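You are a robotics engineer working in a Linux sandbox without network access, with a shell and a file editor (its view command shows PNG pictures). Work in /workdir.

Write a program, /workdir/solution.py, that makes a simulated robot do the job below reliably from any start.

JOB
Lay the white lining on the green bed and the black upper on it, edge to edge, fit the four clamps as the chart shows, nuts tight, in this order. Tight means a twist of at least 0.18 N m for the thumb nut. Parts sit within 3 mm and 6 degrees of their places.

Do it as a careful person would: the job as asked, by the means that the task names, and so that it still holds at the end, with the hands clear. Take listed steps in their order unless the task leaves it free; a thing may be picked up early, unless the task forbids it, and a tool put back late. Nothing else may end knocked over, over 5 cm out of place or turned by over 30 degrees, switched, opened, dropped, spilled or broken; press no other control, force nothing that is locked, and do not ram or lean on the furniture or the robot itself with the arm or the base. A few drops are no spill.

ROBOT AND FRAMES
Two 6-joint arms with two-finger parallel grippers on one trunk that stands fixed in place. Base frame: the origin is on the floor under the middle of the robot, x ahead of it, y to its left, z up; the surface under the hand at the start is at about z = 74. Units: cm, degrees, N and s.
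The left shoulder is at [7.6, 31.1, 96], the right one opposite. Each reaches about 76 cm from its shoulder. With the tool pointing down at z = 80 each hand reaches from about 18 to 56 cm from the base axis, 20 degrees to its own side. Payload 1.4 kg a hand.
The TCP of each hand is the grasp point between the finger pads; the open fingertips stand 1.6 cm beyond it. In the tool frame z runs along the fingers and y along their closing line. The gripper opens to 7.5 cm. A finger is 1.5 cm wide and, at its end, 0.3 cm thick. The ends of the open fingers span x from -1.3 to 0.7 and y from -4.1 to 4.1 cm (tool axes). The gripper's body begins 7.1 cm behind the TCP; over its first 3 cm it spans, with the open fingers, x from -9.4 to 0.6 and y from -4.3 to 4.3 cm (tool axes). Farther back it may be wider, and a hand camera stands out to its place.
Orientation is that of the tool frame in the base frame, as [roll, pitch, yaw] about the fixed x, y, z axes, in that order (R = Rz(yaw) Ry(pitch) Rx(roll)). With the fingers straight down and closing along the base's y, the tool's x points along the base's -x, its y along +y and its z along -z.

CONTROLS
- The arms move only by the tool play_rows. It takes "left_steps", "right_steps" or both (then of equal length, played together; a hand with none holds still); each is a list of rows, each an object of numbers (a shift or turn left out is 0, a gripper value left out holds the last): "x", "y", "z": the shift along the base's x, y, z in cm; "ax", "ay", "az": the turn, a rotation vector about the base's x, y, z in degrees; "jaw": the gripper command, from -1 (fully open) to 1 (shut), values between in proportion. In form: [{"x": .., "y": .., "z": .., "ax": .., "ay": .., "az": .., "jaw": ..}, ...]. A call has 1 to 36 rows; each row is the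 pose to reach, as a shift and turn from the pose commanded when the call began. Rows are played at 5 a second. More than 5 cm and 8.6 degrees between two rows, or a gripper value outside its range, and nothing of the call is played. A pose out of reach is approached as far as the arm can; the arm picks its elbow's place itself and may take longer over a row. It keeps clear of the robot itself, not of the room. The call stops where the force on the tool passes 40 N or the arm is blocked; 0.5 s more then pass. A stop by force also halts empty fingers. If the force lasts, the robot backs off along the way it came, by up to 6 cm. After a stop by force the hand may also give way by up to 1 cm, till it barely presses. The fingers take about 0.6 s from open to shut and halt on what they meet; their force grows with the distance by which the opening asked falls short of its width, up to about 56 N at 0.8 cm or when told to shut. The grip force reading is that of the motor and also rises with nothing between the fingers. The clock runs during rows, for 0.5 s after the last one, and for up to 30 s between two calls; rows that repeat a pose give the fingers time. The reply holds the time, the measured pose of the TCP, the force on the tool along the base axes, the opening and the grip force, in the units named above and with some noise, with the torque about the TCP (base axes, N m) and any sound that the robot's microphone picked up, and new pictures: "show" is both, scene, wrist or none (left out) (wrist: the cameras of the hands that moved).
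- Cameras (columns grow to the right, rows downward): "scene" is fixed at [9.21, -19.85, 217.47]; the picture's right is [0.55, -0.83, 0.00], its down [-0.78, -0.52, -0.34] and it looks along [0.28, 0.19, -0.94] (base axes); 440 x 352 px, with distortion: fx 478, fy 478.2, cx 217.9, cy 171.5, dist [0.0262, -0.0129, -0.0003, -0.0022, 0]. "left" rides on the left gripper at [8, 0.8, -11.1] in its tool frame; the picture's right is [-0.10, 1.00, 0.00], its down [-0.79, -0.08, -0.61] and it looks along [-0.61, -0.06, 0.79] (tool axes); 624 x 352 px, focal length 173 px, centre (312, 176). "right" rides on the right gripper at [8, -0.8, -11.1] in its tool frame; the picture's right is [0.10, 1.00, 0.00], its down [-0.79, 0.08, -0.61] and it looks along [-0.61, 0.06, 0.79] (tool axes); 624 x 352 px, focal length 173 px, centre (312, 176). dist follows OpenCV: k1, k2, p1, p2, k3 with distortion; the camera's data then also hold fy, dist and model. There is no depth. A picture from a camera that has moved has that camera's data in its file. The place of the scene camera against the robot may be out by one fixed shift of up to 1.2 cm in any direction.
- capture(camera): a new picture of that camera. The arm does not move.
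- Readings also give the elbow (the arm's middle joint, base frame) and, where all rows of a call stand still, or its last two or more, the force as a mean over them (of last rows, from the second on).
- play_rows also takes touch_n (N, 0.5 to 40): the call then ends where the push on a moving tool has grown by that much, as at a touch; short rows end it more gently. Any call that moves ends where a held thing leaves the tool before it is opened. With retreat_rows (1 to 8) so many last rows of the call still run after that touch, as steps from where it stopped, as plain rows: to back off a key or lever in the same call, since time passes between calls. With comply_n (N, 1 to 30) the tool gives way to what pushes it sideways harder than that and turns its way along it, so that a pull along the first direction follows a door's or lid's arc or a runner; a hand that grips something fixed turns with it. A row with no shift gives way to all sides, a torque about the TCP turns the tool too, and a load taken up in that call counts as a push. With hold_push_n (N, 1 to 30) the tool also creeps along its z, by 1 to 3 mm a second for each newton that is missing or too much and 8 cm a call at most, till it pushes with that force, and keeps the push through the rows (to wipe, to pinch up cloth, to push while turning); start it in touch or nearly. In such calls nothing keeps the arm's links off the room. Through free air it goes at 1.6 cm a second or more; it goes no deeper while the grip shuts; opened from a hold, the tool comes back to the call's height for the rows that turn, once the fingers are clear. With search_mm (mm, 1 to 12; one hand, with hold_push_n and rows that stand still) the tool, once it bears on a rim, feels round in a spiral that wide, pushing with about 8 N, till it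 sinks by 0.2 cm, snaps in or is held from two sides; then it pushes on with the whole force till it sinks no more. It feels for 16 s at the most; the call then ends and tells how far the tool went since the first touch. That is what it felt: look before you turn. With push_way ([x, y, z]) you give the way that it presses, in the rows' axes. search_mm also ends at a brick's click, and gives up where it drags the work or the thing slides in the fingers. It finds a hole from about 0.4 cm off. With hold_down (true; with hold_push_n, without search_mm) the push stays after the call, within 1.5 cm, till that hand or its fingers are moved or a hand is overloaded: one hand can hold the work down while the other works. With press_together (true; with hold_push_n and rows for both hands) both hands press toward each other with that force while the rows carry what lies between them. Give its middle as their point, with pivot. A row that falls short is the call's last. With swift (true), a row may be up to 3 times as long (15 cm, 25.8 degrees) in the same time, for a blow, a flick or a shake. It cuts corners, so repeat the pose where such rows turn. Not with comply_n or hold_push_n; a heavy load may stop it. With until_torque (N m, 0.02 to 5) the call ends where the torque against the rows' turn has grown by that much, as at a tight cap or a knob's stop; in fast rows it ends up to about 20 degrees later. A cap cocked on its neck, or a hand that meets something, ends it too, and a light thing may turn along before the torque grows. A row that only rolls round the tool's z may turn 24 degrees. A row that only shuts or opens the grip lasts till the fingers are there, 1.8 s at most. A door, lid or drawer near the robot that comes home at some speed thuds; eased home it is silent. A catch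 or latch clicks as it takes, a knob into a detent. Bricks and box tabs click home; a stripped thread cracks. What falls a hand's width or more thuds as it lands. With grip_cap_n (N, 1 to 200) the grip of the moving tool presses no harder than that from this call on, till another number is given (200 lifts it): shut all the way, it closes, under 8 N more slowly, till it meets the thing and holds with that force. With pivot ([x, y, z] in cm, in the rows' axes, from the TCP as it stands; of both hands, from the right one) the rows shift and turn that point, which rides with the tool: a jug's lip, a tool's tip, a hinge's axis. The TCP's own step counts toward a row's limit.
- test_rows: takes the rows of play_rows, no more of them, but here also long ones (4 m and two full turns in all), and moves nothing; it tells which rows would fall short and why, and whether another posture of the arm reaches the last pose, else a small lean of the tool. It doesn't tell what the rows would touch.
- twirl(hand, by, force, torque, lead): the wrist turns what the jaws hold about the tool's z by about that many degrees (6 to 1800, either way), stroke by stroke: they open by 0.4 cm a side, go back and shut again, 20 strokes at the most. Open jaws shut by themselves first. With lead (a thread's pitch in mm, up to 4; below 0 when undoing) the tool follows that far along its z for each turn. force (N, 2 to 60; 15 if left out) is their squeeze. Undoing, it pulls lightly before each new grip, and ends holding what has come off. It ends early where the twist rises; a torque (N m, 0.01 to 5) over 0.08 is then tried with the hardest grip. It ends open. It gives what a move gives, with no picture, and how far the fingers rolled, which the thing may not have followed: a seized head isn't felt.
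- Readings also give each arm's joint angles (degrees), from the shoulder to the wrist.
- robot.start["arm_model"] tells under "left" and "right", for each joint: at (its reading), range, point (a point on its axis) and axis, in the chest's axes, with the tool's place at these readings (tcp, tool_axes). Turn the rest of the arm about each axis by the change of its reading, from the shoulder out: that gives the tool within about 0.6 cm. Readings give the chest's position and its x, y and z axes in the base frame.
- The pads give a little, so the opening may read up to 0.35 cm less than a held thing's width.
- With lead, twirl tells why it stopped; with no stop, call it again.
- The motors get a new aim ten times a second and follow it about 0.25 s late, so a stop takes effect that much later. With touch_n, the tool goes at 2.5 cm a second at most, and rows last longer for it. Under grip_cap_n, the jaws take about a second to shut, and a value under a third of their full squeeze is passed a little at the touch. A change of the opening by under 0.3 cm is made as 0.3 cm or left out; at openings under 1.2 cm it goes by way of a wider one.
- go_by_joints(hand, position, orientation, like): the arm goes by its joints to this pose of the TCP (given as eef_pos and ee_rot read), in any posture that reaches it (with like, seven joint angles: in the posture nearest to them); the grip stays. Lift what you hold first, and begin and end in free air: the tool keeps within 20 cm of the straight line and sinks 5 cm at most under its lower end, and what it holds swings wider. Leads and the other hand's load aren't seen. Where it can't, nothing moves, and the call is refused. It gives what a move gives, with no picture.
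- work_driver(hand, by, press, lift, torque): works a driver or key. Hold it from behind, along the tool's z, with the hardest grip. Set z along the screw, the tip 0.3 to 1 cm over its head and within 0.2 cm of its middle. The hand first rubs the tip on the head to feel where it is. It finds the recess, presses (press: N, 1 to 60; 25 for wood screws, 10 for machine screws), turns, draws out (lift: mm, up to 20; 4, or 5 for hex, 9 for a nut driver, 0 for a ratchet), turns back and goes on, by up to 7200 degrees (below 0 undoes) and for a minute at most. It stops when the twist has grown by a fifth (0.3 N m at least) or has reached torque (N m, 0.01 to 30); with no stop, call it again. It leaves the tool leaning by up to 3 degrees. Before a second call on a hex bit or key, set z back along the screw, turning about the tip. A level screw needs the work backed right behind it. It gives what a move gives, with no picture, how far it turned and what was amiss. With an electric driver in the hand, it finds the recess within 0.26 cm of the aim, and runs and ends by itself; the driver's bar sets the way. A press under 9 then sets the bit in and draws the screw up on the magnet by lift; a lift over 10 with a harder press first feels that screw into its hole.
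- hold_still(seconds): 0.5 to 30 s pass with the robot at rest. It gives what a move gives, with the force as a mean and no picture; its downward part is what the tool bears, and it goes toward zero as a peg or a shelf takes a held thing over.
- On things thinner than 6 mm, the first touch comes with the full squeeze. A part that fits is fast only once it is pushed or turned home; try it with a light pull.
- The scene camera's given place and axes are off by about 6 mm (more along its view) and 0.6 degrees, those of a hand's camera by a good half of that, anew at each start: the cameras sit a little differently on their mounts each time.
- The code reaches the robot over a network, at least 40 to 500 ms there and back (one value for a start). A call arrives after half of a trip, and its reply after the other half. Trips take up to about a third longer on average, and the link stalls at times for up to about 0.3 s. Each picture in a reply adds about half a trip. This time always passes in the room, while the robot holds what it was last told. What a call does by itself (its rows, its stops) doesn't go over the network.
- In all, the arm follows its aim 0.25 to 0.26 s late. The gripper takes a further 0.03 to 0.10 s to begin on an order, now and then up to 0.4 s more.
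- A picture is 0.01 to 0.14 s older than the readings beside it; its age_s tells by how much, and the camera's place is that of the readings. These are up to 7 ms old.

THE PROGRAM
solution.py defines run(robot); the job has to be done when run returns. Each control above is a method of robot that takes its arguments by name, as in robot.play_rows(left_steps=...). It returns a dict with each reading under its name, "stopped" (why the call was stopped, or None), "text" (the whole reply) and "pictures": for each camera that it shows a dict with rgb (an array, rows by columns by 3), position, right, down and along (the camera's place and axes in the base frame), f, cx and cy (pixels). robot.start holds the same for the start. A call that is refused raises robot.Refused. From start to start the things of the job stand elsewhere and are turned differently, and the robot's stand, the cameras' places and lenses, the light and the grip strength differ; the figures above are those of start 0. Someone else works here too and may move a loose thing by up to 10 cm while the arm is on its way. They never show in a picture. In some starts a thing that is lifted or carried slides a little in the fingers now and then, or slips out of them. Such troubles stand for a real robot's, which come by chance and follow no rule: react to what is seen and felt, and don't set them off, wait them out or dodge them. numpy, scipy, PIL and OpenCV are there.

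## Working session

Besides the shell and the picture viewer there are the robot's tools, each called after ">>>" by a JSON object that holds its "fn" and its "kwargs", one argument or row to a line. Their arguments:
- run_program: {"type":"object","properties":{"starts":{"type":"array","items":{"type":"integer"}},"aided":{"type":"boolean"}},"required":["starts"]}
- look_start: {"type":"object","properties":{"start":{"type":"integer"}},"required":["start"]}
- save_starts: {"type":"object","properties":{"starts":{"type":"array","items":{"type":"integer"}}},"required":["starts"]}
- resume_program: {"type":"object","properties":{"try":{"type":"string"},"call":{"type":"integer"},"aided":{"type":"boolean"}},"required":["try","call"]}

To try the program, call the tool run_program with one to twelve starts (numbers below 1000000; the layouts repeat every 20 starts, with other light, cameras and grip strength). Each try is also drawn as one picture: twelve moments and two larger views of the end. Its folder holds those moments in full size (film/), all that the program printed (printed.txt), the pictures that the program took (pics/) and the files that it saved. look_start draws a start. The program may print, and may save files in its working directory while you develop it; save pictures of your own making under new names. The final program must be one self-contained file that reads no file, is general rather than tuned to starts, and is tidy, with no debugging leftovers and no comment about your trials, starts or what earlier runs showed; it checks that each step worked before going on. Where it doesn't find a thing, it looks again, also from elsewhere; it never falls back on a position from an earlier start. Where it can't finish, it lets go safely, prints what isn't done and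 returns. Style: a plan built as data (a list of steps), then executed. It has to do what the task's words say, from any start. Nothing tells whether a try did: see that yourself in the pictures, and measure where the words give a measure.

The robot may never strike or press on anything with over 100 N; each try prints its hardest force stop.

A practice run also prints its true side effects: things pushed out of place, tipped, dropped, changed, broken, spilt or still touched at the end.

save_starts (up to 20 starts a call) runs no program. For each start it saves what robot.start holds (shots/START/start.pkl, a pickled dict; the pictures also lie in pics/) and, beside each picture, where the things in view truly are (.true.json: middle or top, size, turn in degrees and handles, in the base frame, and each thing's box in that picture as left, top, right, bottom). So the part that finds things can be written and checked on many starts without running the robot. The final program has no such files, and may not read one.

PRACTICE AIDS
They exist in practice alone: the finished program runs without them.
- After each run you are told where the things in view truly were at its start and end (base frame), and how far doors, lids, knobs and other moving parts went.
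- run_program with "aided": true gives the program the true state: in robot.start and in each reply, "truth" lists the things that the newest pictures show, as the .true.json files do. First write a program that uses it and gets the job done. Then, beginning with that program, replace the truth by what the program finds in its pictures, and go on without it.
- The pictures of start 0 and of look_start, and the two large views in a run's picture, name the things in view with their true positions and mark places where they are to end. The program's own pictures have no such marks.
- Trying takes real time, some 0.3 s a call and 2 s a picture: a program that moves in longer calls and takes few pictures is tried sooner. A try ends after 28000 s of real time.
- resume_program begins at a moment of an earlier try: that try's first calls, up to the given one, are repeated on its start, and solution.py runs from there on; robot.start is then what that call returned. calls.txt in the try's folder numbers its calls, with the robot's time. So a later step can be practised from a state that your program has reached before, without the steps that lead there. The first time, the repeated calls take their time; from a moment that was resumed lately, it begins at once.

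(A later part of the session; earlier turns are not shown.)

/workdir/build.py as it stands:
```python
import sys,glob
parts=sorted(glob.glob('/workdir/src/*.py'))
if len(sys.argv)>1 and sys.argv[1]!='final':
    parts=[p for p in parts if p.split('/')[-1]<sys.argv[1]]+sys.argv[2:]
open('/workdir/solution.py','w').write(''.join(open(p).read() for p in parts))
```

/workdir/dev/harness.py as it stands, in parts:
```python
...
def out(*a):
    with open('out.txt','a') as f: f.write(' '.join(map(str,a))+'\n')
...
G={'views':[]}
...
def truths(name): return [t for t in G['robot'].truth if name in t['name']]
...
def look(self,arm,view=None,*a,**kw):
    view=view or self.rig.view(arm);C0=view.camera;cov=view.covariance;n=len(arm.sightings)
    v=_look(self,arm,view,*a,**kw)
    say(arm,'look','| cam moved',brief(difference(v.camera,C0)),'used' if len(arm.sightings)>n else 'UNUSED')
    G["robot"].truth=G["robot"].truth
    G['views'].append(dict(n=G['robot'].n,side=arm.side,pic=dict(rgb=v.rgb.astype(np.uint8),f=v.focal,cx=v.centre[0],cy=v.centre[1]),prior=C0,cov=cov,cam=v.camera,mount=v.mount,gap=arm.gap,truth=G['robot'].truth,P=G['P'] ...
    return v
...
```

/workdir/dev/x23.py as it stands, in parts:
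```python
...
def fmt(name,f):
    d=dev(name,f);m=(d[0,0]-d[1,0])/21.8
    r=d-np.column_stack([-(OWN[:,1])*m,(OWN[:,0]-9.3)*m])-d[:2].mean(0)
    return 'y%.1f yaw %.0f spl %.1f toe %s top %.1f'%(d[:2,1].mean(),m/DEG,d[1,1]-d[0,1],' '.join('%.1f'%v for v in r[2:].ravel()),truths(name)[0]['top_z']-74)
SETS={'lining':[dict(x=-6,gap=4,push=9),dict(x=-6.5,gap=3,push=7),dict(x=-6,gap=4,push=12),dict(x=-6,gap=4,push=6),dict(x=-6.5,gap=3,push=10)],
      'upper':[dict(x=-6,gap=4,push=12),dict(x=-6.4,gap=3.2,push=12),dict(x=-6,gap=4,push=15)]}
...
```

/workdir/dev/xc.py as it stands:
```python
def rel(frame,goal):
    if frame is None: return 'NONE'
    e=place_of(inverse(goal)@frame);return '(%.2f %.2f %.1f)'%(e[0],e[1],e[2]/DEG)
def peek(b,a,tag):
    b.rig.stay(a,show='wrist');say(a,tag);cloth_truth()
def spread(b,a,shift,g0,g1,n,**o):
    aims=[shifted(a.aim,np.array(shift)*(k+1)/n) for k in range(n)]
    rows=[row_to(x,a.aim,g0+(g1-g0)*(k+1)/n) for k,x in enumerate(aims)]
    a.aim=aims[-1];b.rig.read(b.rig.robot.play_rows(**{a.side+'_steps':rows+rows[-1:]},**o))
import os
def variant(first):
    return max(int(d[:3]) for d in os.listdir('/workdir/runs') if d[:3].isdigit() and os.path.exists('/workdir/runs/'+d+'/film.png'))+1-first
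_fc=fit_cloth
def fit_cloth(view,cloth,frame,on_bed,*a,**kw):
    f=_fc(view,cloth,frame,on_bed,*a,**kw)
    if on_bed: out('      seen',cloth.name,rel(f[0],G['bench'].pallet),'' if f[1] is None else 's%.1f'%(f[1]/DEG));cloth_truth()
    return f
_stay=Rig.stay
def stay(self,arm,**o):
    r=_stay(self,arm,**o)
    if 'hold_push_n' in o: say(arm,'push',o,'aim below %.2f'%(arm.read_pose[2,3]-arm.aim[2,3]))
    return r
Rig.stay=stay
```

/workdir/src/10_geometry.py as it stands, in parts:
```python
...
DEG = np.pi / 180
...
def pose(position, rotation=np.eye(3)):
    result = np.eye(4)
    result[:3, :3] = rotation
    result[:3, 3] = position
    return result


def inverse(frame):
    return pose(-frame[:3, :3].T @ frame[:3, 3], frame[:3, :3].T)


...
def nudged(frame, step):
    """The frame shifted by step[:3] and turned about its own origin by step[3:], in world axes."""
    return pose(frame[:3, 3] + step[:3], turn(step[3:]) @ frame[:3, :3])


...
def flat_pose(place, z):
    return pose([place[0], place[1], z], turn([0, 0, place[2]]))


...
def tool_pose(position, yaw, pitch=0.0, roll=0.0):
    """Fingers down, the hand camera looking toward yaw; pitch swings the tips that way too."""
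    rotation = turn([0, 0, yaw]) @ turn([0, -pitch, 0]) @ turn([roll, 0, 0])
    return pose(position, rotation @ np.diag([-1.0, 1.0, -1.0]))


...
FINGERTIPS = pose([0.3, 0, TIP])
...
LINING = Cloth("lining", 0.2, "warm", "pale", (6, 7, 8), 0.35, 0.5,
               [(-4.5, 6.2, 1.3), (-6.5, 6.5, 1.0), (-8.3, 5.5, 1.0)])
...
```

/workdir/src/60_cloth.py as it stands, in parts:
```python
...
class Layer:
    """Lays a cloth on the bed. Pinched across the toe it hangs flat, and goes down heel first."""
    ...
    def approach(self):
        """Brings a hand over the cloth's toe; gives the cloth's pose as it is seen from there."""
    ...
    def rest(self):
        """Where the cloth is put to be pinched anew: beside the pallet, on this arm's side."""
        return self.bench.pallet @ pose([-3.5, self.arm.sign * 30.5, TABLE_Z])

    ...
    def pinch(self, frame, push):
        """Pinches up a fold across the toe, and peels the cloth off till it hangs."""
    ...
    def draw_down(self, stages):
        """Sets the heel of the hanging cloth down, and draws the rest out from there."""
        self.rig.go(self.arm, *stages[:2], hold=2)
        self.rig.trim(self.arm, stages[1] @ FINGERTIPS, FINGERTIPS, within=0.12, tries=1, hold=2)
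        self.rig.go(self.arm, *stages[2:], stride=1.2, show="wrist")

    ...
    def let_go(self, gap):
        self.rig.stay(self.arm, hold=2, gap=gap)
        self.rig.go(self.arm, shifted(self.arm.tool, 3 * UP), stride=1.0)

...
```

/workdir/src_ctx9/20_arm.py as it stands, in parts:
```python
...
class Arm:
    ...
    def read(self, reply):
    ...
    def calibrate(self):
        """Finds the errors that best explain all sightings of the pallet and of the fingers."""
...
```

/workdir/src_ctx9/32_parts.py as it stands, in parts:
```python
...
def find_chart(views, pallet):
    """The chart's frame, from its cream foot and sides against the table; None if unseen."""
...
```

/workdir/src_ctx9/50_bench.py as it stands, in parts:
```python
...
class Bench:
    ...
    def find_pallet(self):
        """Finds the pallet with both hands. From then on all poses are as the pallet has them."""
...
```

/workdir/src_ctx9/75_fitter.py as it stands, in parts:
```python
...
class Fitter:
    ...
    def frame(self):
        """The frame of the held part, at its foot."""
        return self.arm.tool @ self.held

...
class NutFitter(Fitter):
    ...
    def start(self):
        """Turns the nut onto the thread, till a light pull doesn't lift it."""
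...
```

>>> {"fn": "run_program", "kwargs": {
  "starts": [2,3,9,13,19,0],
  "aided": true
}}

```text
start 2: the program ran to its end; ended at 322 s after 120 calls; force stops 0; side effects: none; picture: runs/063_start2/film.png
truly, at the start (base frame, cm): junior lining middle [40.2, 21.0, 74.1], its own corners [[48.5, 10.1, 74.1], [48.5, 31.9, 74.1], [30.4, 25.8, 74.1], [30.4, 16.2, 74.1]], 100% lying open; junior upper middle [40.2, -42.0, 74.2], its own corners [[48.5, -52.9, 74.2], [48.5, -31.1, 74.2], [30.4, -37.2, 74.2], [30.4, -46.8, 74.2]], 100% lying open; finger clamp middle [59.7, -0.6, 74.8], turned -104.0 degrees; finger clamp middle [53.9, 18.8, 74.8], turned 162.0 degrees; finger clamp middle [74.8, 23.6, 74.8], turned 68.0 degrees; finger clamp middle [58.4, 11.9, 74.8], turned 11.0 degrees; thumb nut middle [69.1, -46.5, 74.7], turned 69.0 degrees; thumb nut middle [55.6, -29.5, 74.7], turned -82.0 degrees; thumb nut middle [54.4, -52.5, 74.7], turned 59.0 degrees; thumb nut middle [59.7, -22.3, 74.7], turned -123.0 degrees
truly, at the end (base frame, cm): junior lining middle [42.6, 20.1, 74.2], its own corners [[50.6, 8.9, 74.1], [50.6, 31.5, 74.1], [33.3, 24.2, 74.7], [33.1, 15.8, 75.4]], 100% lying open; junior upper middle [42.0, -40.7, 74.2], its own corners [[50.9, -51.2, 74.2], [49.6, -29.3, 74.2], [32.0, -36.7, 74.2], [32.6, -45.8, 74.2]], 100% lying open; finger clamp middle [59.7, -0.6, 74.8], turned -104.0 degrees; finger clamp middle [53.9, 18.8, 74.8], turned 162.0 degrees; finger clamp middle [74.8, 23.6, 74.8], turned 68.0 degrees; finger clamp middle [58.4, 11.9, 74.8], turned 11.0 degrees; thumb nut middle [69.1, -46.5, 74.7], turned 69.0 degrees; thumb nut middle [55.6, -29.5, 74.7], turned -82.0 degrees; thumb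 nut middle [54.4, -52.5, 74.7], turned 59.0 degrees; thumb nut middle [59.7, -22.3, 74.7], turned -123.0 degrees; left insole middle [39.3, -63.7, 75.2], turned -90.0 degrees; side pad middle [54.5, -63.5, 74.4], turned -90.0 degrees; left midsole middle [39.3, -73.5, 74.7], turned -90.0 degrees; ball pad middle [54.5, -69.0, 74.4], turned -90.0 degrees; shank middle [60.7, -69.0, 75.2], turned 0.0 degrees; shank rest middle [60.7, -69.0, 74.5], turned -90.0 degrees

start 3: the program ran to its end; ended at 346 s after 127 calls; force stops 0; side effects: none; picture: runs/063_start3/film.png
truly, at the start (base frame, cm): junior lining middle [40.2, 31.0, 74.1], its own corners [[48.5, 20.1, 74.1], [48.5, 41.9, 74.1], [30.4, 35.8, 74.1], [30.4, 26.2, 74.1]], 100% lying open; junior upper middle [40.2, -32.0, 74.2], its own corners [[48.5, -42.9, 74.2], [48.5, -21.1, 74.2], [30.4, -27.2, 74.2], [30.4, -36.8, 74.2]], 100% lying open; finger clamp middle [58.0, 8.2, 74.8], turned 61.0 degrees; finger clamp middle [52.8, 32.3, 74.8], turned 101.0 degrees; finger clamp middle [76.4, 34.3, 74.8], turned -61.0 degrees; finger clamp middle [62.8, 34.7, 74.8], turned -92.0 degrees; thumb nut middle [38.6, -46.8, 74.7], turned -60.0 degrees; thumb nut middle [58.1, -18.2, 74.7], turned -63.0 degrees; thumb nut middle [59.8, -31.9, 74.7], turned -108.0 degrees; thumb nut middle [54.5, -37.0, 74.7], turned 166.0 degrees; left insole middle [39.3, -53.7, 75.2], turned -90.0 degrees; side pad middle [54.5, -53.5, 74.4], turned -90.0 degrees
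truly, at the end (base frame, cm): junior lining middle [41.0, 28.7, 74.2], its own corners [[47.2, 16.5, 74.1], [50.9, 38.2, 74.1], [32.2, 34.5, 74.3], [31.0, 25.9, 74.2]], 100% lying open; junior upper middle [43.0, -30.6, 74.2], its own corners [[51.4, -41.5, 74.2], [51.0, -19.5, 74.2], [33.3, -26.2, 74.2], [33.3, -35.3, 74.3]], 100% lying open; finger clamp middle [58.0, 8.2, 74.8], turned 61.0 degrees; finger clamp middle [52.8, 32.3, 74.8], turned 101.0 degrees; finger clamp middle [76.4, 34.3, 74.8], turned -61.0 degrees; finger clamp middle [62.8, 34.7, 74.8], turned -92.0 degrees; thumb nut middle [38.6, -46.8, 74.7], turned -60.0 degrees; thumb nut middle [58.1, -18.2, 74.7], turned -63.0 degrees; thumb nut middle [59.8, -31.9, 74.7], turned -108.0 degrees; thumb nut middle [54.5, -37.0, 74.7], turned 166.0 degrees; left insole middle [39.3, -53.7, 75.2], turned -90.0 degrees; insole rest middle [39.3, -53.7, 74.5], turned -90.0 degrees; side pad middle [54.5, -53.5, 74.4], turned -90.0 degrees; left midsole middle [39.3, -63.5, 74.7], turned -90.0 degrees; ball pad middle [54.5, -59.0, 74.4], turned -90.0 degrees; shank middle [60.7, -59.0, 75.2], turned 0.0 degrees

start 9: the program ran to its end; ended at 328 s after 125 calls; force stops 0; side effects: none; picture: runs/063_start9/film.png
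truly, at the start (base frame, cm): junior lining middle [35.2, 31.0, 74.1], its own corners [[43.5, 20.1, 74.1], [43.5, 41.9, 74.1], [25.4, 35.8, 74.1], [25.4, 26.2, 74.1]], 100% lying open; junior upper middle [35.2, -32.0, 74.2], its own corners [[43.5, -42.9, 74.2], [43.5, -21.1, 74.2], [25.4, -27.2, 74.2], [25.4, -36.8, 74.2]], 100% lying open; finger clamp middle [73.6, 35.1, 74.8], turned -17.0 degrees; finger clamp middle [52.3, 24.3, 74.8], turned 68.0 degrees; finger clamp middle [62.3, 30.8, 74.8], turned -13.0 degrees; finger clamp middle [55.2, -0.3, 74.8], turned 108.0 degrees; thumb nut middle [46.5, -19.7, 74.7], turned -112.0 degrees; thumb nut middle [54.7, -12.5, 74.7], turned -142.0 degrees; thumb nut middle [63.7, -32.8, 74.7], turned 15.0 degrees; thumb nut middle [55.8, -18.6, 74.7], turned 140.0 degrees; left insole middle [34.4, -53.6, 75.2], turned -90.0 degrees; left midsole middle [34.4, -63.4, 74.7], turned -90.0 degrees; side pad middle [49.5, -53.5, 74.4], turned -90.0 degrees; ball pad middle [49.5, -59.0, 74.4], turned -90.0 degrees; left outsole middle [34.4, -73.9, 74.5], turned -90.0 degrees; heel cushion middle [49.5, -65.0, 74.4], turned -90.0 degrees
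truly, at the end (base frame, cm): junior lining middle [34.0, 28.1, 74.3], its own corners [[33.3, 14.4, 75.0], [47.1, 32.8, 74.1], [28.6, 36.7, 74.5], [24.1, 29.9, 74.9]], 100% lying open; junior upper middle [37.5, -31.0, 74.2], its own corners [[46.4, -41.5, 74.2], [45.0, -19.5, 74.2], [27.5, -27.0, 74.2], [28.1, -36.1, 74.2]], 100% lying open; finger clamp middle [73.6, 35.1, 74.8], turned -17.0 degrees; finger clamp middle [52.3, 24.3, 74.8], turned 68.0 degrees; finger clamp middle [62.3, 30.8, 74.8], turned -13.0 degrees; finger clamp middle [55.2, -0.3, 74.8], turned 108.0 degrees; thumb nut middle [46.5, -19.7, 74.7], turned -112.0 degrees; thumb nut middle [54.7, -12.5, 74.7], turned -142.0 degrees; thumb nut middle [63.7, -32.8, 74.7], turned 15.0 degrees; thumb nut middle [55.8, -18.6, 74.7], turned 140.0 degrees; left insole middle [34.4, -53.6, 75.2], turned -90.0 degrees; side pad middle [49.5, -53.5, 74.4], turned -90.0 degrees; left midsole middle [34.4, -63.4, 74.7], turned -90.0 degrees; ball pad middle [49.5, -59.0, 74.4], turned -90.0 degrees; shank middle [55.7, -59.0, 75.2], turned 0.0 degrees; shank rest middle [55.7, -59.0, 74.5], turned -90.0 degrees

start 13: the program ran to its end; ended at 330 s after 126 calls; force stops 0; side effects: none; picture: runs/063_start13/film.png
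truly, at the start (base frame, cm): junior lining middle [35.2, 31.0, 74.1], its own corners [[43.5, 20.1, 74.1], [43.5, 41.9, 74.1], [25.4, 35.8, 74.1], [25.4, 26.2, 74.1]], 100% lying open; junior upper middle [35.2, -32.0, 74.2], its own corners [[43.5, -42.9, 74.2], [43.5, -21.1, 74.2], [25.4, -27.2, 74.2], [25.4, -36.8, 74.2]], 100% lying open; finger clamp middle [61.6, 16.7, 74.8], turned -113.0 degrees; finger clamp middle [51.9, 17.1, 74.8], turned -1.0 degrees; finger clamp middle [49.8, 39.9, 74.8], turned -165.0 degrees; finger clamp middle [68.2, 36.2, 74.8], turned -120.0 degrees; thumb nut middle [54.5, -29.5, 74.7], turned -25.0 degrees; thumb nut middle [54.3, -3.7, 74.7], turned 148.0 degrees; thumb nut middle [55.3, -11.4, 74.7], turned 120.0 degrees; thumb nut middle [45.9, -21.2, 74.7], turned -119.0 degrees; chart middle [71.9, -9.6, 87.3], turned -92.0 degrees
truly, at the end (base frame, cm): junior lining middle [34.4, 26.6, 74.3], its own corners [[29.8, 13.8, 75.2], [48.3, 26.6, 74.1], [32.2, 36.6, 74.1], [25.4, 31.5, 75.1]], 100% lying open; junior upper middle [36.7, -31.3, 74.2], its own corners [[45.9, -41.6, 74.2], [43.8, -19.7, 74.2], [26.7, -27.6, 74.2], [27.4, -36.6, 74.4]], 100% lying open; finger clamp middle [61.6, 16.7, 74.8], turned -113.0 degrees; finger clamp middle [51.9, 17.1, 74.8], turned -1.0 degrees; finger clamp middle [49.8, 39.9, 74.8], turned -165.0 degrees; finger clamp middle [68.2, 36.2, 74.8], turned -120.0 degrees; thumb nut middle [54.5, -29.5, 74.7], turned -25.0 degrees; thumb nut middle [54.3, -3.7, 74.7], turned 148.0 degrees; thumb nut middle [55.3, -11.4, 74.7], turned 120.0 degrees; thumb nut middle [45.9, -21.2, 74.7], turned -119.0 degrees; left insole middle [34.3, -53.7, 75.2], turned -90.0 degrees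; side pad middle [49.5, -53.5, 74.4], turned -90.0 degrees; ball pad middle [49.5, -59.0, 74.4], turned -90.0 degrees; shank middle [55.7, -59.0, 75.2], turned 0.0 degrees; shank rest middle [55.7, -59.0, 74.5], turned -90.0 degrees; heel cushion middle [49.5, -65.0, 74.4], turned -90.0 degrees

start 19: the program ran to its end; ended at 333 s after 128 calls; force stops 0; side effects: none; picture: runs/063_start19/film.png
truly, at the start (base frame, cm): junior lining middle [30.2, 36.0, 74.1], its own corners [[38.5, 25.1, 74.1], [38.5, 46.9, 74.1], [20.4, 40.8, 74.1], [20.4, 31.2, 74.1]], 100% lying open; junior upper middle [30.2, -27.0, 74.2], its own corners [[38.5, -37.9, 74.2], [38.5, -16.1, 74.2], [20.4, -22.2, 74.2], [20.4, -31.8, 74.2]], 100% lying open; finger clamp middle [43.6, 27.4, 74.8], turned -140.0 degrees; finger clamp middle [66.9, 32.5, 74.8], turned 85.0 degrees; finger clamp middle [53.2, 32.0, 74.8], turned 73.0 degrees; finger clamp middle [49.8, 16.8, 74.8], turned -129.0 degrees; thumb nut middle [53.4, -37.0, 74.7], turned -170.0 degrees; thumb nut middle [50.0, -4.0, 74.7], turned -149.0 degrees; thumb nut middle [43.2, -23.2, 74.7], turned 151.0 degrees; thumb nut middle [49.3, -18.6, 74.7], turned -90.0 degrees; left insole middle [29.3, -48.7, 75.2], turned -90.0 degrees; chart middle [66.0, 1.7, 87.3], turned -85.0 degrees; insole rest middle [29.3, -48.7, 74.5], turned -90.0 degrees; side pad middle [44.5, -48.5, 74.4], turned -90.0 degrees
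truly, at the end (base frame, cm): junior lining middle [30.6, 31.0, 74.4], its own corners [[31.7, 17.3, 75.0], [42.9, 37.5, 74.1], [24.1, 38.7, 75.1], [20.7, 31.5, 75.1]], 100% lying open; junior upper middle [32.7, -25.9, 74.2], its own corners [[41.2, -36.7, 74.2], [40.6, -14.7, 74.2], [23.0, -21.5, 74.2], [23.1, -30.6, 74.3]], 100% lying open; finger clamp middle [43.6, 27.4, 74.8], turned -140.0 degrees; finger clamp middle [66.9, 32.5, 74.8], turned 85.0 degrees; finger clamp middle [53.2, 32.0, 74.8], turned 73.0 degrees; finger clamp middle [49.8, 16.8, 74.8], turned -129.0 degrees; thumb nut middle [53.4, -37.0, 74.7], turned -170.0 degrees; thumb nut middle [50.0, -4.0, 74.7], turned -149.0 degrees; thumb nut middle [43.2, -23.2, 74.7], turned 151.0 degrees; thumb nut middle [49.3, -18.6, 74.7], turned -90.0 degrees; left insole middle [29.3, -48.7, 75.2], turned -90.0 degrees; side pad middle [44.5, -48.5, 74.4], turned -90.0 degrees; left midsole middle [29.3, -58.5, 74.7], turned -90.0 degrees; ball pad middle [44.5, -54.0, 74.4], turned -90.0 degrees; shank middle [50.7, -54.0, 75.2], turned 0.0 degrees; shank rest middle [50.7, -54.0, 74.5], turned -90.0 degrees

start 0: the program ran to its end; ended at 317 s after 128 calls; force stops 0; side effects: none; picture: runs/063_start0/film.png
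truly, at the start (base frame, cm): junior lining middle [40.2, 31.0, 74.1], its own corners [[48.5, 20.1, 74.1], [48.5, 41.9, 74.1], [30.4, 35.8, 74.1], [30.4, 26.2, 74.1]], 100% lying open; junior upper middle [40.2, -32.0, 74.2], its own corners [[48.5, -42.9, 74.2], [48.5, -21.1, 74.2], [30.4, -27.2, 74.2], [30.4, -36.8, 74.2]], 100% lying open; finger clamp middle [55.5, 37.9, 74.8], turned -83.0 degrees; finger clamp middle [68.3, 33.4, 74.8], turned -142.0 degrees; finger clamp middle [62.4, 7.2, 74.8], turned 144.0 degrees; finger clamp middle [54.7, 21.6, 74.8], turned -54.0 degrees; thumb nut middle [55.5, -23.7, 74.7], turned -59.0 degrees; thumb nut middle [59.7, -44.7, 74.7], turned -146.0 degrees; thumb nut middle [64.9, -9.4, 74.7], turned -104.0 degrees; thumb nut middle [52.1, -35.3, 74.7], turned 144.0 degrees
truly, at the end (base frame, cm): junior lining middle [40.7, 25.3, 74.3], its own corners [[38.5, 11.8, 75.4], [54.3, 27.6, 74.1], [36.8, 34.9, 74.1], [30.8, 28.6, 74.7]], 100% lying open; junior upper middle [41.0, -30.7, 74.2], its own corners [[49.5, -41.5, 74.2], [48.9, -19.4, 74.2], [31.3, -26.3, 74.2], [31.4, -35.4, 74.4]], 100% lying open; finger clamp middle [55.5, 37.9, 74.8], turned -83.0 degrees; finger clamp middle [68.3, 33.4, 74.8], turned -142.0 degrees; finger clamp middle [62.4, 7.2, 74.8], turned 144.0 degrees; finger clamp middle [54.7, 21.6, 74.8], turned -54.0 degrees; thumb nut middle [55.5, -23.7, 74.7], turned -59.0 degrees; thumb nut middle [59.7, -44.7, 74.7], turned -146.0 degrees; thumb nut middle [64.9, -9.4, 74.7], turned -104.0 degrees; thumb nut middle [52.1, -35.3, 74.7], turned 144.0 degrees; left insole middle [39.4, -53.6, 75.2], turned -90.0 degrees; side pad middle [54.5, -53.5, 74.4], turned -90.0 degrees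; left midsole middle [39.4, -63.4, 74.7], turned -90.0 degrees; ball pad middle [54.5, -59.0, 74.4], turned -90.0 degrees; shank middle [60.7, -59.0, 75.2], turned 0.0 degrees; shank rest middle [60.7, -59.0, 74.5], turned -90.0 degrees
```

```bash
cd /workdir; for d in runs/063_*; do grep -h "^T \|Error" $d/out.txt | sed "s/^T/${d##*start}/"; done | sort -k2,3 -s | sed 's/\b0\././g; s/ n [0-9]*$//' | cut -c1-160
```

```text
0 l 0 [4, 9] x-6.0 top0 .2 g0.24/26 HELD y-5.1 yaw -23 spl -1.3 toe 2.5 -3.1 7.1 .9 top 4.8 | usual y-5.6 yaw -24 spl -1.8 toe 1.9 -1.3 2.6 .7 top 1.6
13 l 0 [4, 9] x-6.0 top0 .2 g0.24/19 HELD y-5.0 yaw -21 spl -1.9 toe 3.7 -2.9 7.9 1.2 top 7.6 | high y-5.4 yaw -21 spl -1.8 toe 1.4 -1.0 2.0 .7 top 1.3
19 l 0 [4, 9] x-6.0 top0 .2 g0.26/17 HELD y-2.2 yaw -11 spl 1.1 toe 3.7 -2.2 6.0 .7 top 7.6 | high y-2.3 yaw -9 spl .0 toe .4 -.5 .6 .3 top .7
2 l 0 [4, 9] x-6.0 top0 .2  FAIL 4.0
3 l 0 [4, 9] x-6.0 top0 .2 g0.24/22 HELD y-3.8 yaw -15 spl -2.1 toe 1.9 -2.3 6.1 2.3 top 5.0 | wide y-3.5 yaw -13 spl -.9 toe .7 -.8 1.3 .4 top 1.4
9 l 0 [4, 9] x-6.0 top0 .2 g0.25/22 HELD y-2.3 yaw -10 spl .4 toe 2.0 -1.7 4.1 .8 top 4.8 | wide y-2.5 yaw -10 spl -.1 toe .4 -.7 .7 .1 top .8
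0 l 1 [3, 7] x-6.5 top0 1.6 g0.26/24 HELD y-2.9 yaw -13 spl -.0 toe 3.4 -1.9 6.0 .8 top 7.6 | high y-2.9 yaw -12 spl -.3 toe .5 -.6 .9 .3 top 1.0
13 l 1 [3, 7] x-6.5 top0 1.3 g0.20/22 HELD y-10.0 yaw -40 spl -6.1 toe 4.9 -4.2 9.2 -1.5 top 6.1 | wide y-10.1 yaw -41 spl -5.9 toe 4.8 -2.7 5.8 .4 top 1.4
19 l 1 [3, 7] x-6.5 top0 .7 g0.26/19 HELD y-2.8 yaw -23 spl -1.2 toe 3.0 -5.2 7.3 -2.6 top 6.2 | wide y-2.9 yaw -22 spl -1.5 toe 1.6 -3.4 3.1 -1.8 top 2.7
2 l 1 [3, 7] x-6.5 top0 .1 g0.25/22 HELD y3.0 yaw 19 spl 3.8 toe 9.1 2.0 5.4 4.4 top 6.6 | usual y3.2 yaw 13 spl 1.0 toe 1.8 -.2 1.2 1.5 top 2.1
3 l 1 [3, 7] x-6.5 top0 1.4 g0.27/21 HELD y-2.2 yaw -10 spl .2 toe 2.0 -1.8 4.4 .9 top 4.8 | usual y-2.3 yaw -9 spl -.1 toe .4 -.5 .8 .4 top 1.1
9 l 1 [3, 7] x-6.5 top0 .8 g0.22/23 HELD y-9.9 yaw -40 spl -6.2 toe 5.0 -4.2 9.4 -1.5 top 6.7 | usual y-10.1 yaw -41 spl -5.7 toe 4.8 -2.6 5.9 .5 top 1.6
0 l 2 [4, 12] x-6.0 top0 1.0 g0.26/24 HELD y-2.1 yaw -11 spl .3 toe 2.0 -1.9 4.3 .7 top 4.9 | wide y-2.1 yaw -10 spl -.0 toe .5 -.7 .8 .1 top 1.2
13 l 2 [4, 12] x-6.0 top0 1.4 g0.27/22 HELD y0.4 yaw -1 spl .6 toe 4.1 -1.4 2.8 1.0 top 5.0 | usual y0.3 yaw 0 spl .5 toe .5 -.7 .7 .3 top 1.1
19 l 2 [4, 12] x-5.2 top0 2.7 g0.26/22 HELD y-3.1 yaw -17 spl .4 toe 2.6 -3.2 5.9 -.7 top 5.6 | usual y-3.3 yaw -18 spl .0 toe 1.1 -1.8 2.0 -.3 top 1.5
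2 l 2 [4, 12] x-6.0 top0 2.1 g0.28/22 HELD y1.7 yaw 12 spl 3.1 toe 8.3 .8 5.6 4.6 top 8.1 | high y1.8 yaw 9 spl 1.3 toe 1.5 -.7 1.0 1.3 top 1.9
3 l 2 [4, 12] x-6.0 top0 1.1 g0.27/20 HELD y-2.2 yaw -12 spl .8 toe 3.4 -2.3 5.9 .6 top 7.4 | high y-2.3 yaw -10 spl -.2 toe .3 -.5 .8 .3 top 1.1
9 l 2 [4, 12] x-6.0 top0 1.6 g0.25/23 HELD y0.3 yaw 1 spl 1.1 toe 6.1 -1.2 4.3 1.4 top 7.6 | high y0.4 yaw 2 spl .4 toe .4 -.6 .6 .3 top 1.0
0 l 3 [4, 6] x-6.0 top0 1.2 g0.26/23 HELD y-2.7 yaw -12 spl .6 toe 2.3 -2.3 4.4 .5 top 4.9 | usual y-2.8 yaw -12 spl -.0 toe .7 -.9 1.0 .2 top 1.3
13 l 3 [4, 6] x-6.0 top0 1.1 g0.27/23 HELD y-1.5 yaw -8 spl 1.3 toe 5.2 -2.1 5.8 .6 top 7.8 | high y-1.6 yaw -8 spl .3 toe .5 -.8 .9 .0 top 1.0
19 l 3 [4, 6] x-6.0 top0 1.5 g0.26/20 HELD y-1.7 yaw -8 spl 1.8 toe 4.3 -3.0 6.5 .4 top 7.7 | high y-1.9 yaw -8 spl .7 toe .6 -1.3 1.1 -.2 top 1.2
2 l 3 [4, 6] x-6.0 top0 1.9 g0.25/22 HELD y0.9 yaw 4 spl 1.1 toe 3.7 -.9 2.6 2.0 top 5.0 | wide y0.8 yaw 3 spl .9 toe .8 -.8 .7 .7 top 1.3
3 l 3 [4, 6] x-6.0 top0 1.1 g0.27/21 HELD y-2.4 yaw -10 spl -.2 toe 2.0 -1.6 3.8 .8 top 4.9 | wide y-2.4 yaw -8 spl .1 toe .4 -.5 .8 .4 top 1.2
9 l 3 [4, 6] x-6.0 top0 1.0 g0.27/18 HELD y-2.5 yaw -12 spl .5 toe 2.9 -2.1 4.5 .3 top 5.2 | wide y-2.5 yaw -11 spl .2 toe .6 -1.0 1.1 .0 top 1.2
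0 l 4 [3, 10] x-6.5 top0 1.3 g0.19/24 HELD y-9.6 yaw -42 spl -6.2 toe 5.1 -5.5 10.7 -2.5 top 9.3 | high y-10.3 yaw -42 spl -6.0 toe 5.0 -2.7 6.0 .6 top 1.6
13 l 4 [3, 10] x-6.5 top0 1.0 g0.20/19 HELD y-9.7 yaw -42 spl -6.0 toe 4.8 -5.9 9.2 -2.7 top 6.5 | wide y-9.8 yaw -49 spl -9.0 toe 7.2 -3.8 8.5 .7 top 1.9
19 l 4 [3, 10] x-6.5 top0 1.2 g0.23/23 HELD y-6.8 yaw -28 spl -.3 toe 3.7 -4.3 7.0 -1.2 top 6.4 | wide y-7.6 yaw -29 spl -1.6 toe 2.4 -2.8 4.0 -.4 top 2.1
2 l 4 [3, 10] x-6.5 top0 1.3  FAIL 3.0
3 l 4 [3, 10] x-6.5 top0 1.2 g0.26/21 HELD y-2.6 yaw -11 spl .3 toe 2.0 -2.2 4.3 .7 top 4.8 | usual y-2.7 yaw -10 spl -.1 toe .4 -.7 .9 .3 top 1.1
9 l 4 [3, 10] x-6.5 top0 1.2 g0.22/23 HELD y-5.5 yaw -36 spl -.7 toe 4.3 -6.6 9.6 -3.3 top 6.0 | usual y-6.4 yaw -36 spl -3.4 toe 3.5 -3.2 5.0 -.4 top 2.1
0 u 0 [4, 12] x-6.0 top0 .3 g0.36/22 HELD y4.2 yaw 18 spl 1.1 toe 7.6 1.1 2.7 3.0 top 6.2 | usual y4.0 yaw 15 spl -.2 toe 1.4 -.3 .9 .5 top 2.1
13 u 0 [4, 12] x-6.0 top0 .3 g0.34/22 HELD y3.7 yaw 19 spl 1.5 toe 7.7 1.4 2.7 3.3 top 6.0 | usual y4.7 yaw 24 spl -1.2 toe 2.5 -.0 1.5 1.3 top 1.1
19 u 0 [4, 12] x-6.0 top0 .3 g0.35/25 HELD y3.8 yaw 17 spl 1.4 toe 7.6 1.2 2.6 3.1 top 6.2 | usual y3.9 yaw 16 spl -.3 toe 1.5 -.2 .8 .7 top 1.0
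2 u 0 [4, 12] x-6.0 top0 .3 g0.36/23 HELD y1.1 yaw 4 spl -.0 toe 3.9 -.4 1.8 1.5 top 5.0 | usual y0.7 yaw 1 spl .0 toe .1 -.1 .1 .2 top .8
3 u 0 [4, 12] x-6.0 top0 .3 g0.36/22 HELD y4.1 yaw 18 spl 1.6 toe 7.6 1.2 2.7 3.2 top 6.0 | usual y3.8 yaw 14 spl -.0 toe 1.1 -.2 .6 .6 top 1.0
9 u 0 [4, 12] x-6.0 top0 .3 g0.36/24 HELD y0.6 yaw 4 spl .3 toe 4.2 -.2 2.0 1.8 top 5.2 | usual y0.5 yaw 4 spl .1 toe .2 -.1 .2 .3 top .9
0 u 1 [3.2, 12] x-6.4 top0 2.1 g0.38/23 HELD y0.5 yaw 4 spl .5 toe 4.3 -.1 2.0 2.2 top 5.0 | usual y0.1 yaw -0 spl .2 toe .2 -.1 .2 .3 top 1.0
13 u 1 [3.2, 12] x-6.4 top0 1.1 g0.37/24 HELD y-.2 yaw 1 spl .6 toe 4.1 -.5 2.2 1.9 top 4.9 | usual y-.0 yaw 4 spl .2 toe .4 .0 .2 .5 top 1.0
19 u 1 [3.2, 12] x-6.4 top0 1.0 g0.38/21 HELD y0.8 yaw 6 spl .3 toe 4.4 -.0 1.9 2.1 top 5.0 | usual y0.6 yaw 5 spl .2 toe .4 -.0 .2 .4 top 1.0
2 u 1 [3.2, 12] x-6.4 top0 .8 g0.39/18 HELD y1.1 yaw 5 spl .2 toe 4.2 -.1 1.9 1.8 top 5.2 | usual y0.8 yaw 2 spl .3 toe .1 -.1 .2 .3 top .9
3 u 1 [3.2, 12] x-6.4 top0 1.0 g0.37/21 HELD y-.1 yaw 2 spl .5 toe 3.9 -.3 2.1 2.0 top 4.9 | usual y-.3 yaw 1 spl .3 toe .3 -.1 .2 .3 top 1.0
9 u 1 [3.2, 12] x-6.4 top0 .9 g0.36/24 HELD y1.0 yaw 4 spl -.0 toe 4.0 -.4 1.9 1.6 top 5.0 | usual y0.7 yaw 2 spl .2 toe .1 -.1 .1 .3 top .9
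0 u 2 [4, 15] x-6.0 top0 1.0 g0.36/21 HELD y0.6 yaw 3 spl -.9 toe 3.6 -.4 1.7 1.5 top 4.8 | usual y0.5 yaw 2 spl .3 toe .3 -.2 .2 .3 top 1.0
13 u 2 [4, 15] x-6.0 top0 1.0 g0.37/23 HELD y0.3 yaw 3 spl .1 toe 4.0 -.3 1.8 1.8 top 4.7 | usual y0.3 yaw 6 spl .1 toe .4 -.0 .2 .6 top 1.0
19 u 2 [4, 15] x-6.0 top0 1.0 g0.38/19 HELD y0.5 yaw 3 spl .3 toe 4.1 -.3 1.9 1.7 top 5.0 | usual y0.3 yaw 2 spl .2 toe .3 -.1 .2 .4 top 1.0
2 u 2 [4, 15] x-6.0 top0 .9 g0.36/19 HELD y0.9 yaw 6 spl .5 toe 4.4 -.0 2.1 2.0 top 5.2 | usual y0.7 yaw 3 spl .1 toe .1 -.2 .2 .3 top .9
3 u 2 [4, 15] x-6.0 top0 1.0 g0.37/20 HELD y0.7 yaw 3 spl .6 toe 4.0 -.3 2.1 1.8 top 5.2 | usual y0.5 yaw 1 spl .2 toe .3 -.2 .1 .3 top 1.0
9 u 2 [4, 15] x-6.0 top0 .9 g0.38/21 HELD y0.6 yaw 5 spl .5 toe 4.2 -.3 2.1 1.8 top 5.2 | usual y0.5 yaw 4 spl .2 toe .2 -.1 .2 .4 top .9
```

```bash
cd /workdir; grep -h "^T [34] " runs/059_*/out.txt | sed 's/at \[[^|]*gap/gap/; s/  */ /g; s/| heel.*LAID//; s/ n [0-9]*$//' | sort -k2,2 -s | cut -c1-100 | grep -v trouble | head -8
python3 - <<'E'
s=open('dev/x23.py').read()
s=s[:s.index('SETS=')]+'''SETS=[dict(push=4),dict(push=4,gap=5,x=-5.5),dict(gap=5,x=-5.5),dict(pitch=-15),dict(pitch=10),dict(yaw=-10),dict(y=.8),dict(y=-.8),
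      dict(push=5,gap=6,x=-5),dict(x=-5),dict(push=4,gap=5,x=-5.5,pitch=-15),dict(push=3,gap=4.5,x=-5.75)]
def experiment(b,st):
    global PINCH_GAP
    b.find_pallet();b.find_chart()
    rng=np.random.default_rng(int(abs(G['robot'].start['right_eef_pos'][0])*1000))
    b.calibrate('left');name='lining'
    for n,k in enumerate(rng.permutation(len(SETS))):
        c=dict(dict(push=6,gap=4,x=-6,pitch=0,yaw=0,y=0),**SETS[k])
        PINCH_GAP=c['gap'];L=Layer(b,LINING)
        def hand(frame,x,z,tilt=0.0,y=0.0):
            tips=nudged(tool_pose([x,y,z],L.yaw,c['pitch']*DEG),[0,0,0,0,-tilt*DEG,0])
            return frame@tips@inverse(FINGERTIPS)
        L.hand=hand
        try:
            f=L.approach();a=L.arm;top0=truths(name)[0]['top_z']-74
            L.pinch_x=max(L.pinch_x,c['x'])
            s='T %s %s x%.1f top0 %.1f '%(chr(65+k),str(SETS[k]).replace(' ','').replace("'",''),L.pinch_x,top0)
            f=f@flat_pose([L.pinch_x,c['y'],c['yaw']*DEG],0)@pose([-L.pinch_x,0,0])
            if not L.pinch(f,c['push']): out(s,'FAIL',a.gap);continue
            L.pinch_y+=c['y']
            s+='g%.2f/%.0f '%(a.gap,a.grip)
            aim=L.rest@pose([-1.5,1,0])
            stages=L.stages(aim)
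            stages[-1]=L.hand(aim,L.fold_x+2.4,6.3,25,L.pinch_y)
            L.draw_down(stages);b.look(a)
            s+=' '.join(fmt(name,aim).split()[1:5])
            L.let_go(5)
            b.rig.stay(a,show='wrist');b.look(a)
            out(s,'|',' '.join(fmt(name,aim).split()[2:]),'n',G['robot'].n)
        except Trouble as t: out('T',chr(65+k),'trouble',t);b.rig.stay(L.arm,gap=4)
'''
open('dev/x24.py','w').write(s)
E
python3 build.py 99 dev/harness.py dev/xc.py dev/x24.py; python3 -c "import solution"
```

```text
T 3 [-6, 4, 7, -14] top0 74.8 r 26 gap 0.38 23  [1.07 1.86] yaw 8.2 splay -1.6 gap 0.36
T 3 [-6, 4, 7, -14] top0 76.1 r 24 gap 0.39 22  [0.32 3.59] yaw 20.6 splay -0.9 gap 0.36
T 3 [-6, 4, 7, -14] top0 75.5 r 36 gap 0.39 23  [0.83 1.78] yaw 8.7 splay -0.7 gap 0.36
T 3 [-6, 4, 7, -14] top0 75.0 r 30 gap 0.37 22  [1.22 0.93] yaw 4.6 splay -0.6 gap 0.36
T 3 [-6, 4, 7, -14] top0 74.8 r 27 gap 0.40 23  [ 0.89 -0.65] yaw -0.5 splay 0.5 gap 0.38
T 4 [-6, 5, 7, -14] top0 75.3 r 29 gap 0.38 24  [ 0.98 -0.91] yaw -1.2 splay 1.1 gap 0.36
T 4 [-6, 5, 7, -14] top0 74.3 r 20 gap 0.87 19  [-0.15 2.85] yaw 16.0 splay -0.3 gap 0.39
T 4 [-6, 5, 7, -14] top0 74.9 r 26 gap 0.37 23  [ 1.44 -0.36] yaw 2.4 splay 0.6 gap 0.37
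```

>>> {"fn": "run_program", "kwargs": {
  "starts": [2,13,4,0],
  "aided": true
}}

```text
start 2: the program ran to its end; ended at 184 s after 68 calls; force stops 0; side effects: none; picture: runs/064_start2/film.png
truly, at the start (base frame, cm): junior lining middle [40.2, 21.0, 74.1], its own corners [[48.5, 10.1, 74.1], [48.5, 31.9, 74.1], [30.4, 25.8, 74.1], [30.4, 16.2, 74.1]], 100% lying open; junior upper middle [40.2, -42.0, 74.2], its own corners [[48.5, -52.9, 74.2], [48.5, -31.1, 74.2], [30.4, -37.2, 74.2], [30.4, -46.8, 74.2]], 100% lying open; finger clamp middle [59.7, -0.6, 74.8], turned -104.0 degrees; finger clamp middle [53.9, 18.8, 74.8], turned 162.0 degrees; finger clamp middle [74.8, 23.6, 74.8], turned 68.0 degrees; finger clamp middle [58.4, 11.9, 74.8], turned 11.0 degrees; thumb nut middle [69.1, -46.5, 74.7], turned 69.0 degrees; thumb nut middle [55.6, -29.5, 74.7], turned -82.0 degrees; thumb nut middle [54.4, -52.5, 74.7], turned 59.0 degrees; thumb nut middle [59.7, -22.3, 74.7], turned -123.0 degrees
truly, at the end (base frame, cm): junior lining middle [43.0, 21.0, 74.7], its own corners [[47.1, 7.6, 74.1], [44.4, 29.0, 74.1], [36.0, 27.6, 74.4], [33.9, 19.2, 74.3]], 91% lying open; junior upper middle [40.2, -42.0, 74.2], its own corners [[48.5, -52.9, 74.2], [48.5, -31.1, 74.2], [30.4, -37.2, 74.2], [30.4, -46.8, 74.2]], 100% lying open; finger clamp middle [59.7, -0.6, 74.8], turned -104.0 degrees; finger clamp middle [53.9, 18.8, 74.8], turned 162.0 degrees; finger clamp middle [74.8, 23.6, 74.8], turned 68.0 degrees; finger clamp middle [58.4, 11.9, 74.8], turned 11.0 degrees; thumb nut middle [69.1, -46.5, 74.7], turned 69.0 degrees; thumb nut middle [55.6, -29.5, 74.7], turned -82.0 degrees; thumb nut middle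 [54.4, -52.5, 74.7], turned 59.0 degrees; thumb nut middle [59.7, -22.3, 74.7], turned -123.0 degrees; left insole middle [39.3, -63.7, 75.2], turned -90.0 degrees

start 13: the program ran to its end; ended at 403 s after 160 calls; force stops 0; side effects: none; picture: runs/064_start13/film.png
truly, at the start (base frame, cm): junior lining middle [35.2, 31.0, 74.1], its own corners [[43.5, 20.1, 74.1], [43.5, 41.9, 74.1], [25.4, 35.8, 74.1], [25.4, 26.2, 74.1]], 100% lying open; junior upper middle [35.2, -32.0, 74.2], its own corners [[43.5, -42.9, 74.2], [43.5, -21.1, 74.2], [25.4, -27.2, 74.2], [25.4, -36.8, 74.2]], 100% lying open; finger clamp middle [61.6, 16.7, 74.8], turned -113.0 degrees; finger clamp middle [51.9, 17.1, 74.8], turned -1.0 degrees; finger clamp middle [49.8, 39.9, 74.8], turned -165.0 degrees; finger clamp middle [68.2, 36.2, 74.8], turned -120.0 degrees; thumb nut middle [54.5, -29.5, 74.7], turned -25.0 degrees; thumb nut middle [54.3, -3.7, 74.7], turned 148.0 degrees; thumb nut middle [55.3, -11.4, 74.7], turned 120.0 degrees; thumb nut middle [45.9, -21.2, 74.7], turned -119.0 degrees; chart middle [71.9, -9.6, 87.3], turned -92.0 degrees
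truly, at the end (base frame, cm): junior lining middle [35.3, 29.9, 74.2], its own corners [[41.4, 17.8, 74.1], [44.7, 40.1, 74.1], [26.4, 35.1, 74.1], [25.5, 26.4, 74.1]], 100% lying open; junior upper middle [35.2, -32.0, 74.2], its own corners [[43.5, -42.9, 74.2], [43.5, -21.1, 74.2], [25.4, -27.2, 74.2], [25.4, -36.8, 74.2]], 100% lying open; finger clamp middle [61.6, 16.7, 74.8], turned -113.0 degrees; finger clamp middle [51.9, 17.1, 74.8], turned -1.0 degrees; finger clamp middle [49.8, 39.9, 74.8], turned -165.0 degrees; finger clamp middle [68.2, 36.2, 74.8], turned -120.0 degrees; thumb nut middle [54.5, -29.5, 74.7], turned -25.0 degrees; thumb nut middle [54.3, -3.7, 74.7], turned 148.0 degrees; thumb nut middle [55.3, -11.4, 74.7], turned 120.0 degrees; thumb nut middle [45.9, -21.2, 74.7], turned -119.0 degrees; left insole middle [34.3, -53.7, 75.2], turned -90.0 degrees; left midsole middle [34.3, -63.5, 74.7], turned -90.0 degrees; side pad middle [49.5, -53.5, 74.4], turned -90.0 degrees; heel cushion middle [49.5, -65.0, 74.4], turned -90.0 degrees; left outsole middle [34.3, -74.0, 74.5], turned -90.0 degrees; left heel counter middle [52.0, -73.0, 75.7], turned -90.0 degrees

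start 4: the program ran to its end; ended at 425 s after 150 calls; force stops 0; side effects: none; picture: runs/064_start4/film.png
truly, at the start (base frame, cm): junior lining middle [30.2, 21.0, 74.1], its own corners [[38.5, 10.1, 74.1], [38.5, 31.9, 74.1], [20.4, 25.8, 74.1], [20.4, 16.2, 74.1]], 100% lying open; junior upper middle [30.2, -42.0, 74.2], its own corners [[38.5, -52.9, 74.2], [38.5, -31.1, 74.2], [20.4, -37.2, 74.2], [20.4, -46.8, 74.2]], 100% lying open; finger clamp middle [50.9, 13.8, 74.8], turned -56.0 degrees; finger clamp middle [46.2, 6.6, 74.8], turned -24.0 degrees; finger clamp middle [49.3, -0.3, 74.8], turned 155.0 degrees; finger clamp middle [52.3, 25.5, 74.8], turned -8.0 degrees; thumb nut middle [53.3, -43.4, 74.7], turned -58.0 degrees; thumb nut middle [42.9, -50.1, 74.7], turned 81.0 degrees; thumb nut middle [45.1, -32.4, 74.7], turned -63.0 degrees; thumb nut middle [44.7, -44.1, 74.7], turned 134.0 degrees; chart middle [65.0, -13.7, 87.3], turned -91.0 degrees
truly, at the end (base frame, cm): junior lining middle [29.9, 20.2, 74.2], its own corners [[36.3, 8.0, 74.1], [39.2, 30.5, 74.1], [21.0, 25.4, 74.1], [20.0, 17.0, 74.1]], 100% lying open; junior upper middle [30.2, -42.0, 74.2], its own corners [[38.5, -52.9, 74.2], [38.5, -31.1, 74.2], [20.4, -37.2, 74.2], [20.4, -46.8, 74.2]], 100% lying open; finger clamp middle [50.9, 13.8, 74.8], turned -56.0 degrees; finger clamp middle [46.2, 6.6, 74.8], turned -24.0 degrees; finger clamp middle [49.3, -0.3, 74.8], turned 155.0 degrees; finger clamp middle [52.3, 25.5, 74.8], turned -8.0 degrees; thumb nut middle [53.3, -43.4, 74.7], turned -58.0 degrees; thumb nut middle [42.9, -50.1, 74.7], turned 81.0 degrees; thumb nut middle [45.1, -32.4, 74.7], turned -63.0 degrees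; thumb nut middle [44.7, -44.1, 74.7], turned 134.0 degrees; left insole middle [29.3, -63.7, 75.2], turned -90.0 degrees; side pad middle [44.5, -63.5, 74.4], turned -90.0 degrees; left midsole middle [29.3, -73.5, 74.7], turned -90.0 degrees; ball pad middle [44.5, -69.0, 74.4], turned -90.0 degrees; shank middle [50.7, -69.0, 75.2], turned 0.0 degrees; shank rest middle [50.7, -69.0, 74.5], turned -90.0 degrees

start 0: the program ran to its end; ended at 397 s after 167 calls; force stops 0; side effects: none; picture: runs/064_start0/film.png
truly, at the start (base frame, cm): junior lining middle [40.2, 31.0, 74.1], its own corners [[48.5, 20.1, 74.1], [48.5, 41.9, 74.1], [30.4, 35.8, 74.1], [30.4, 26.2, 74.1]], 100% lying open; junior upper middle [40.2, -32.0, 74.2], its own corners [[48.5, -42.9, 74.2], [48.5, -21.1, 74.2], [30.4, -27.2, 74.2], [30.4, -36.8, 74.2]], 100% lying open; finger clamp middle [55.5, 37.9, 74.8], turned -83.0 degrees; finger clamp middle [68.3, 33.4, 74.8], turned -142.0 degrees; finger clamp middle [62.4, 7.2, 74.8], turned 144.0 degrees; finger clamp middle [54.7, 21.6, 74.8], turned -54.0 degrees; thumb nut middle [55.5, -23.7, 74.7], turned -59.0 degrees; thumb nut middle [59.7, -44.7, 74.7], turned -146.0 degrees; thumb nut middle [64.9, -9.4, 74.7], turned -104.0 degrees; thumb nut middle [52.1, -35.3, 74.7], turned 144.0 degrees
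truly, at the end (base frame, cm): junior lining middle [39.5, 30.0, 74.3], its own corners [[45.9, 18.1, 74.1], [48.7, 40.1, 74.1], [31.0, 35.0, 76.7], [29.7, 27.1, 74.6]], 100% lying open; junior upper middle [40.2, -32.0, 74.2], its own corners [[48.5, -42.9, 74.2], [48.5, -21.1, 74.2], [30.4, -27.2, 74.2], [30.4, -36.8, 74.2]], 100% lying open; finger clamp middle [55.5, 37.9, 74.8], turned -83.0 degrees; finger clamp middle [68.3, 33.4, 74.8], turned -142.0 degrees; finger clamp middle [62.4, 7.2, 74.8], turned 144.0 degrees; finger clamp middle [54.7, 21.6, 74.8], turned -54.0 degrees; thumb nut middle [55.5, -23.7, 74.7], turned -59.0 degrees; thumb nut middle [59.7, -44.7, 74.7], turned -146.0 degrees; thumb nut middle [64.9, -9.4, 74.7], turned -104.0 degrees; thumb nut middle [52.1, -35.3, 74.7], turned 144.0 degrees; left insole middle [39.4, -53.6, 75.2], turned -90.0 degrees; left midsole middle [39.4, -63.4, 74.7], turned -90.0 degrees; side pad middle [54.5, -53.5, 74.4], turned -90.0 degrees; ball pad middle [54.5, -59.0, 74.4], turned -90.0 degrees; left outsole middle [39.4, -73.9, 74.5], turned -90.0 degrees; heel cushion middle [54.5, -65.0, 74.4], turned -90.0 degrees
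```

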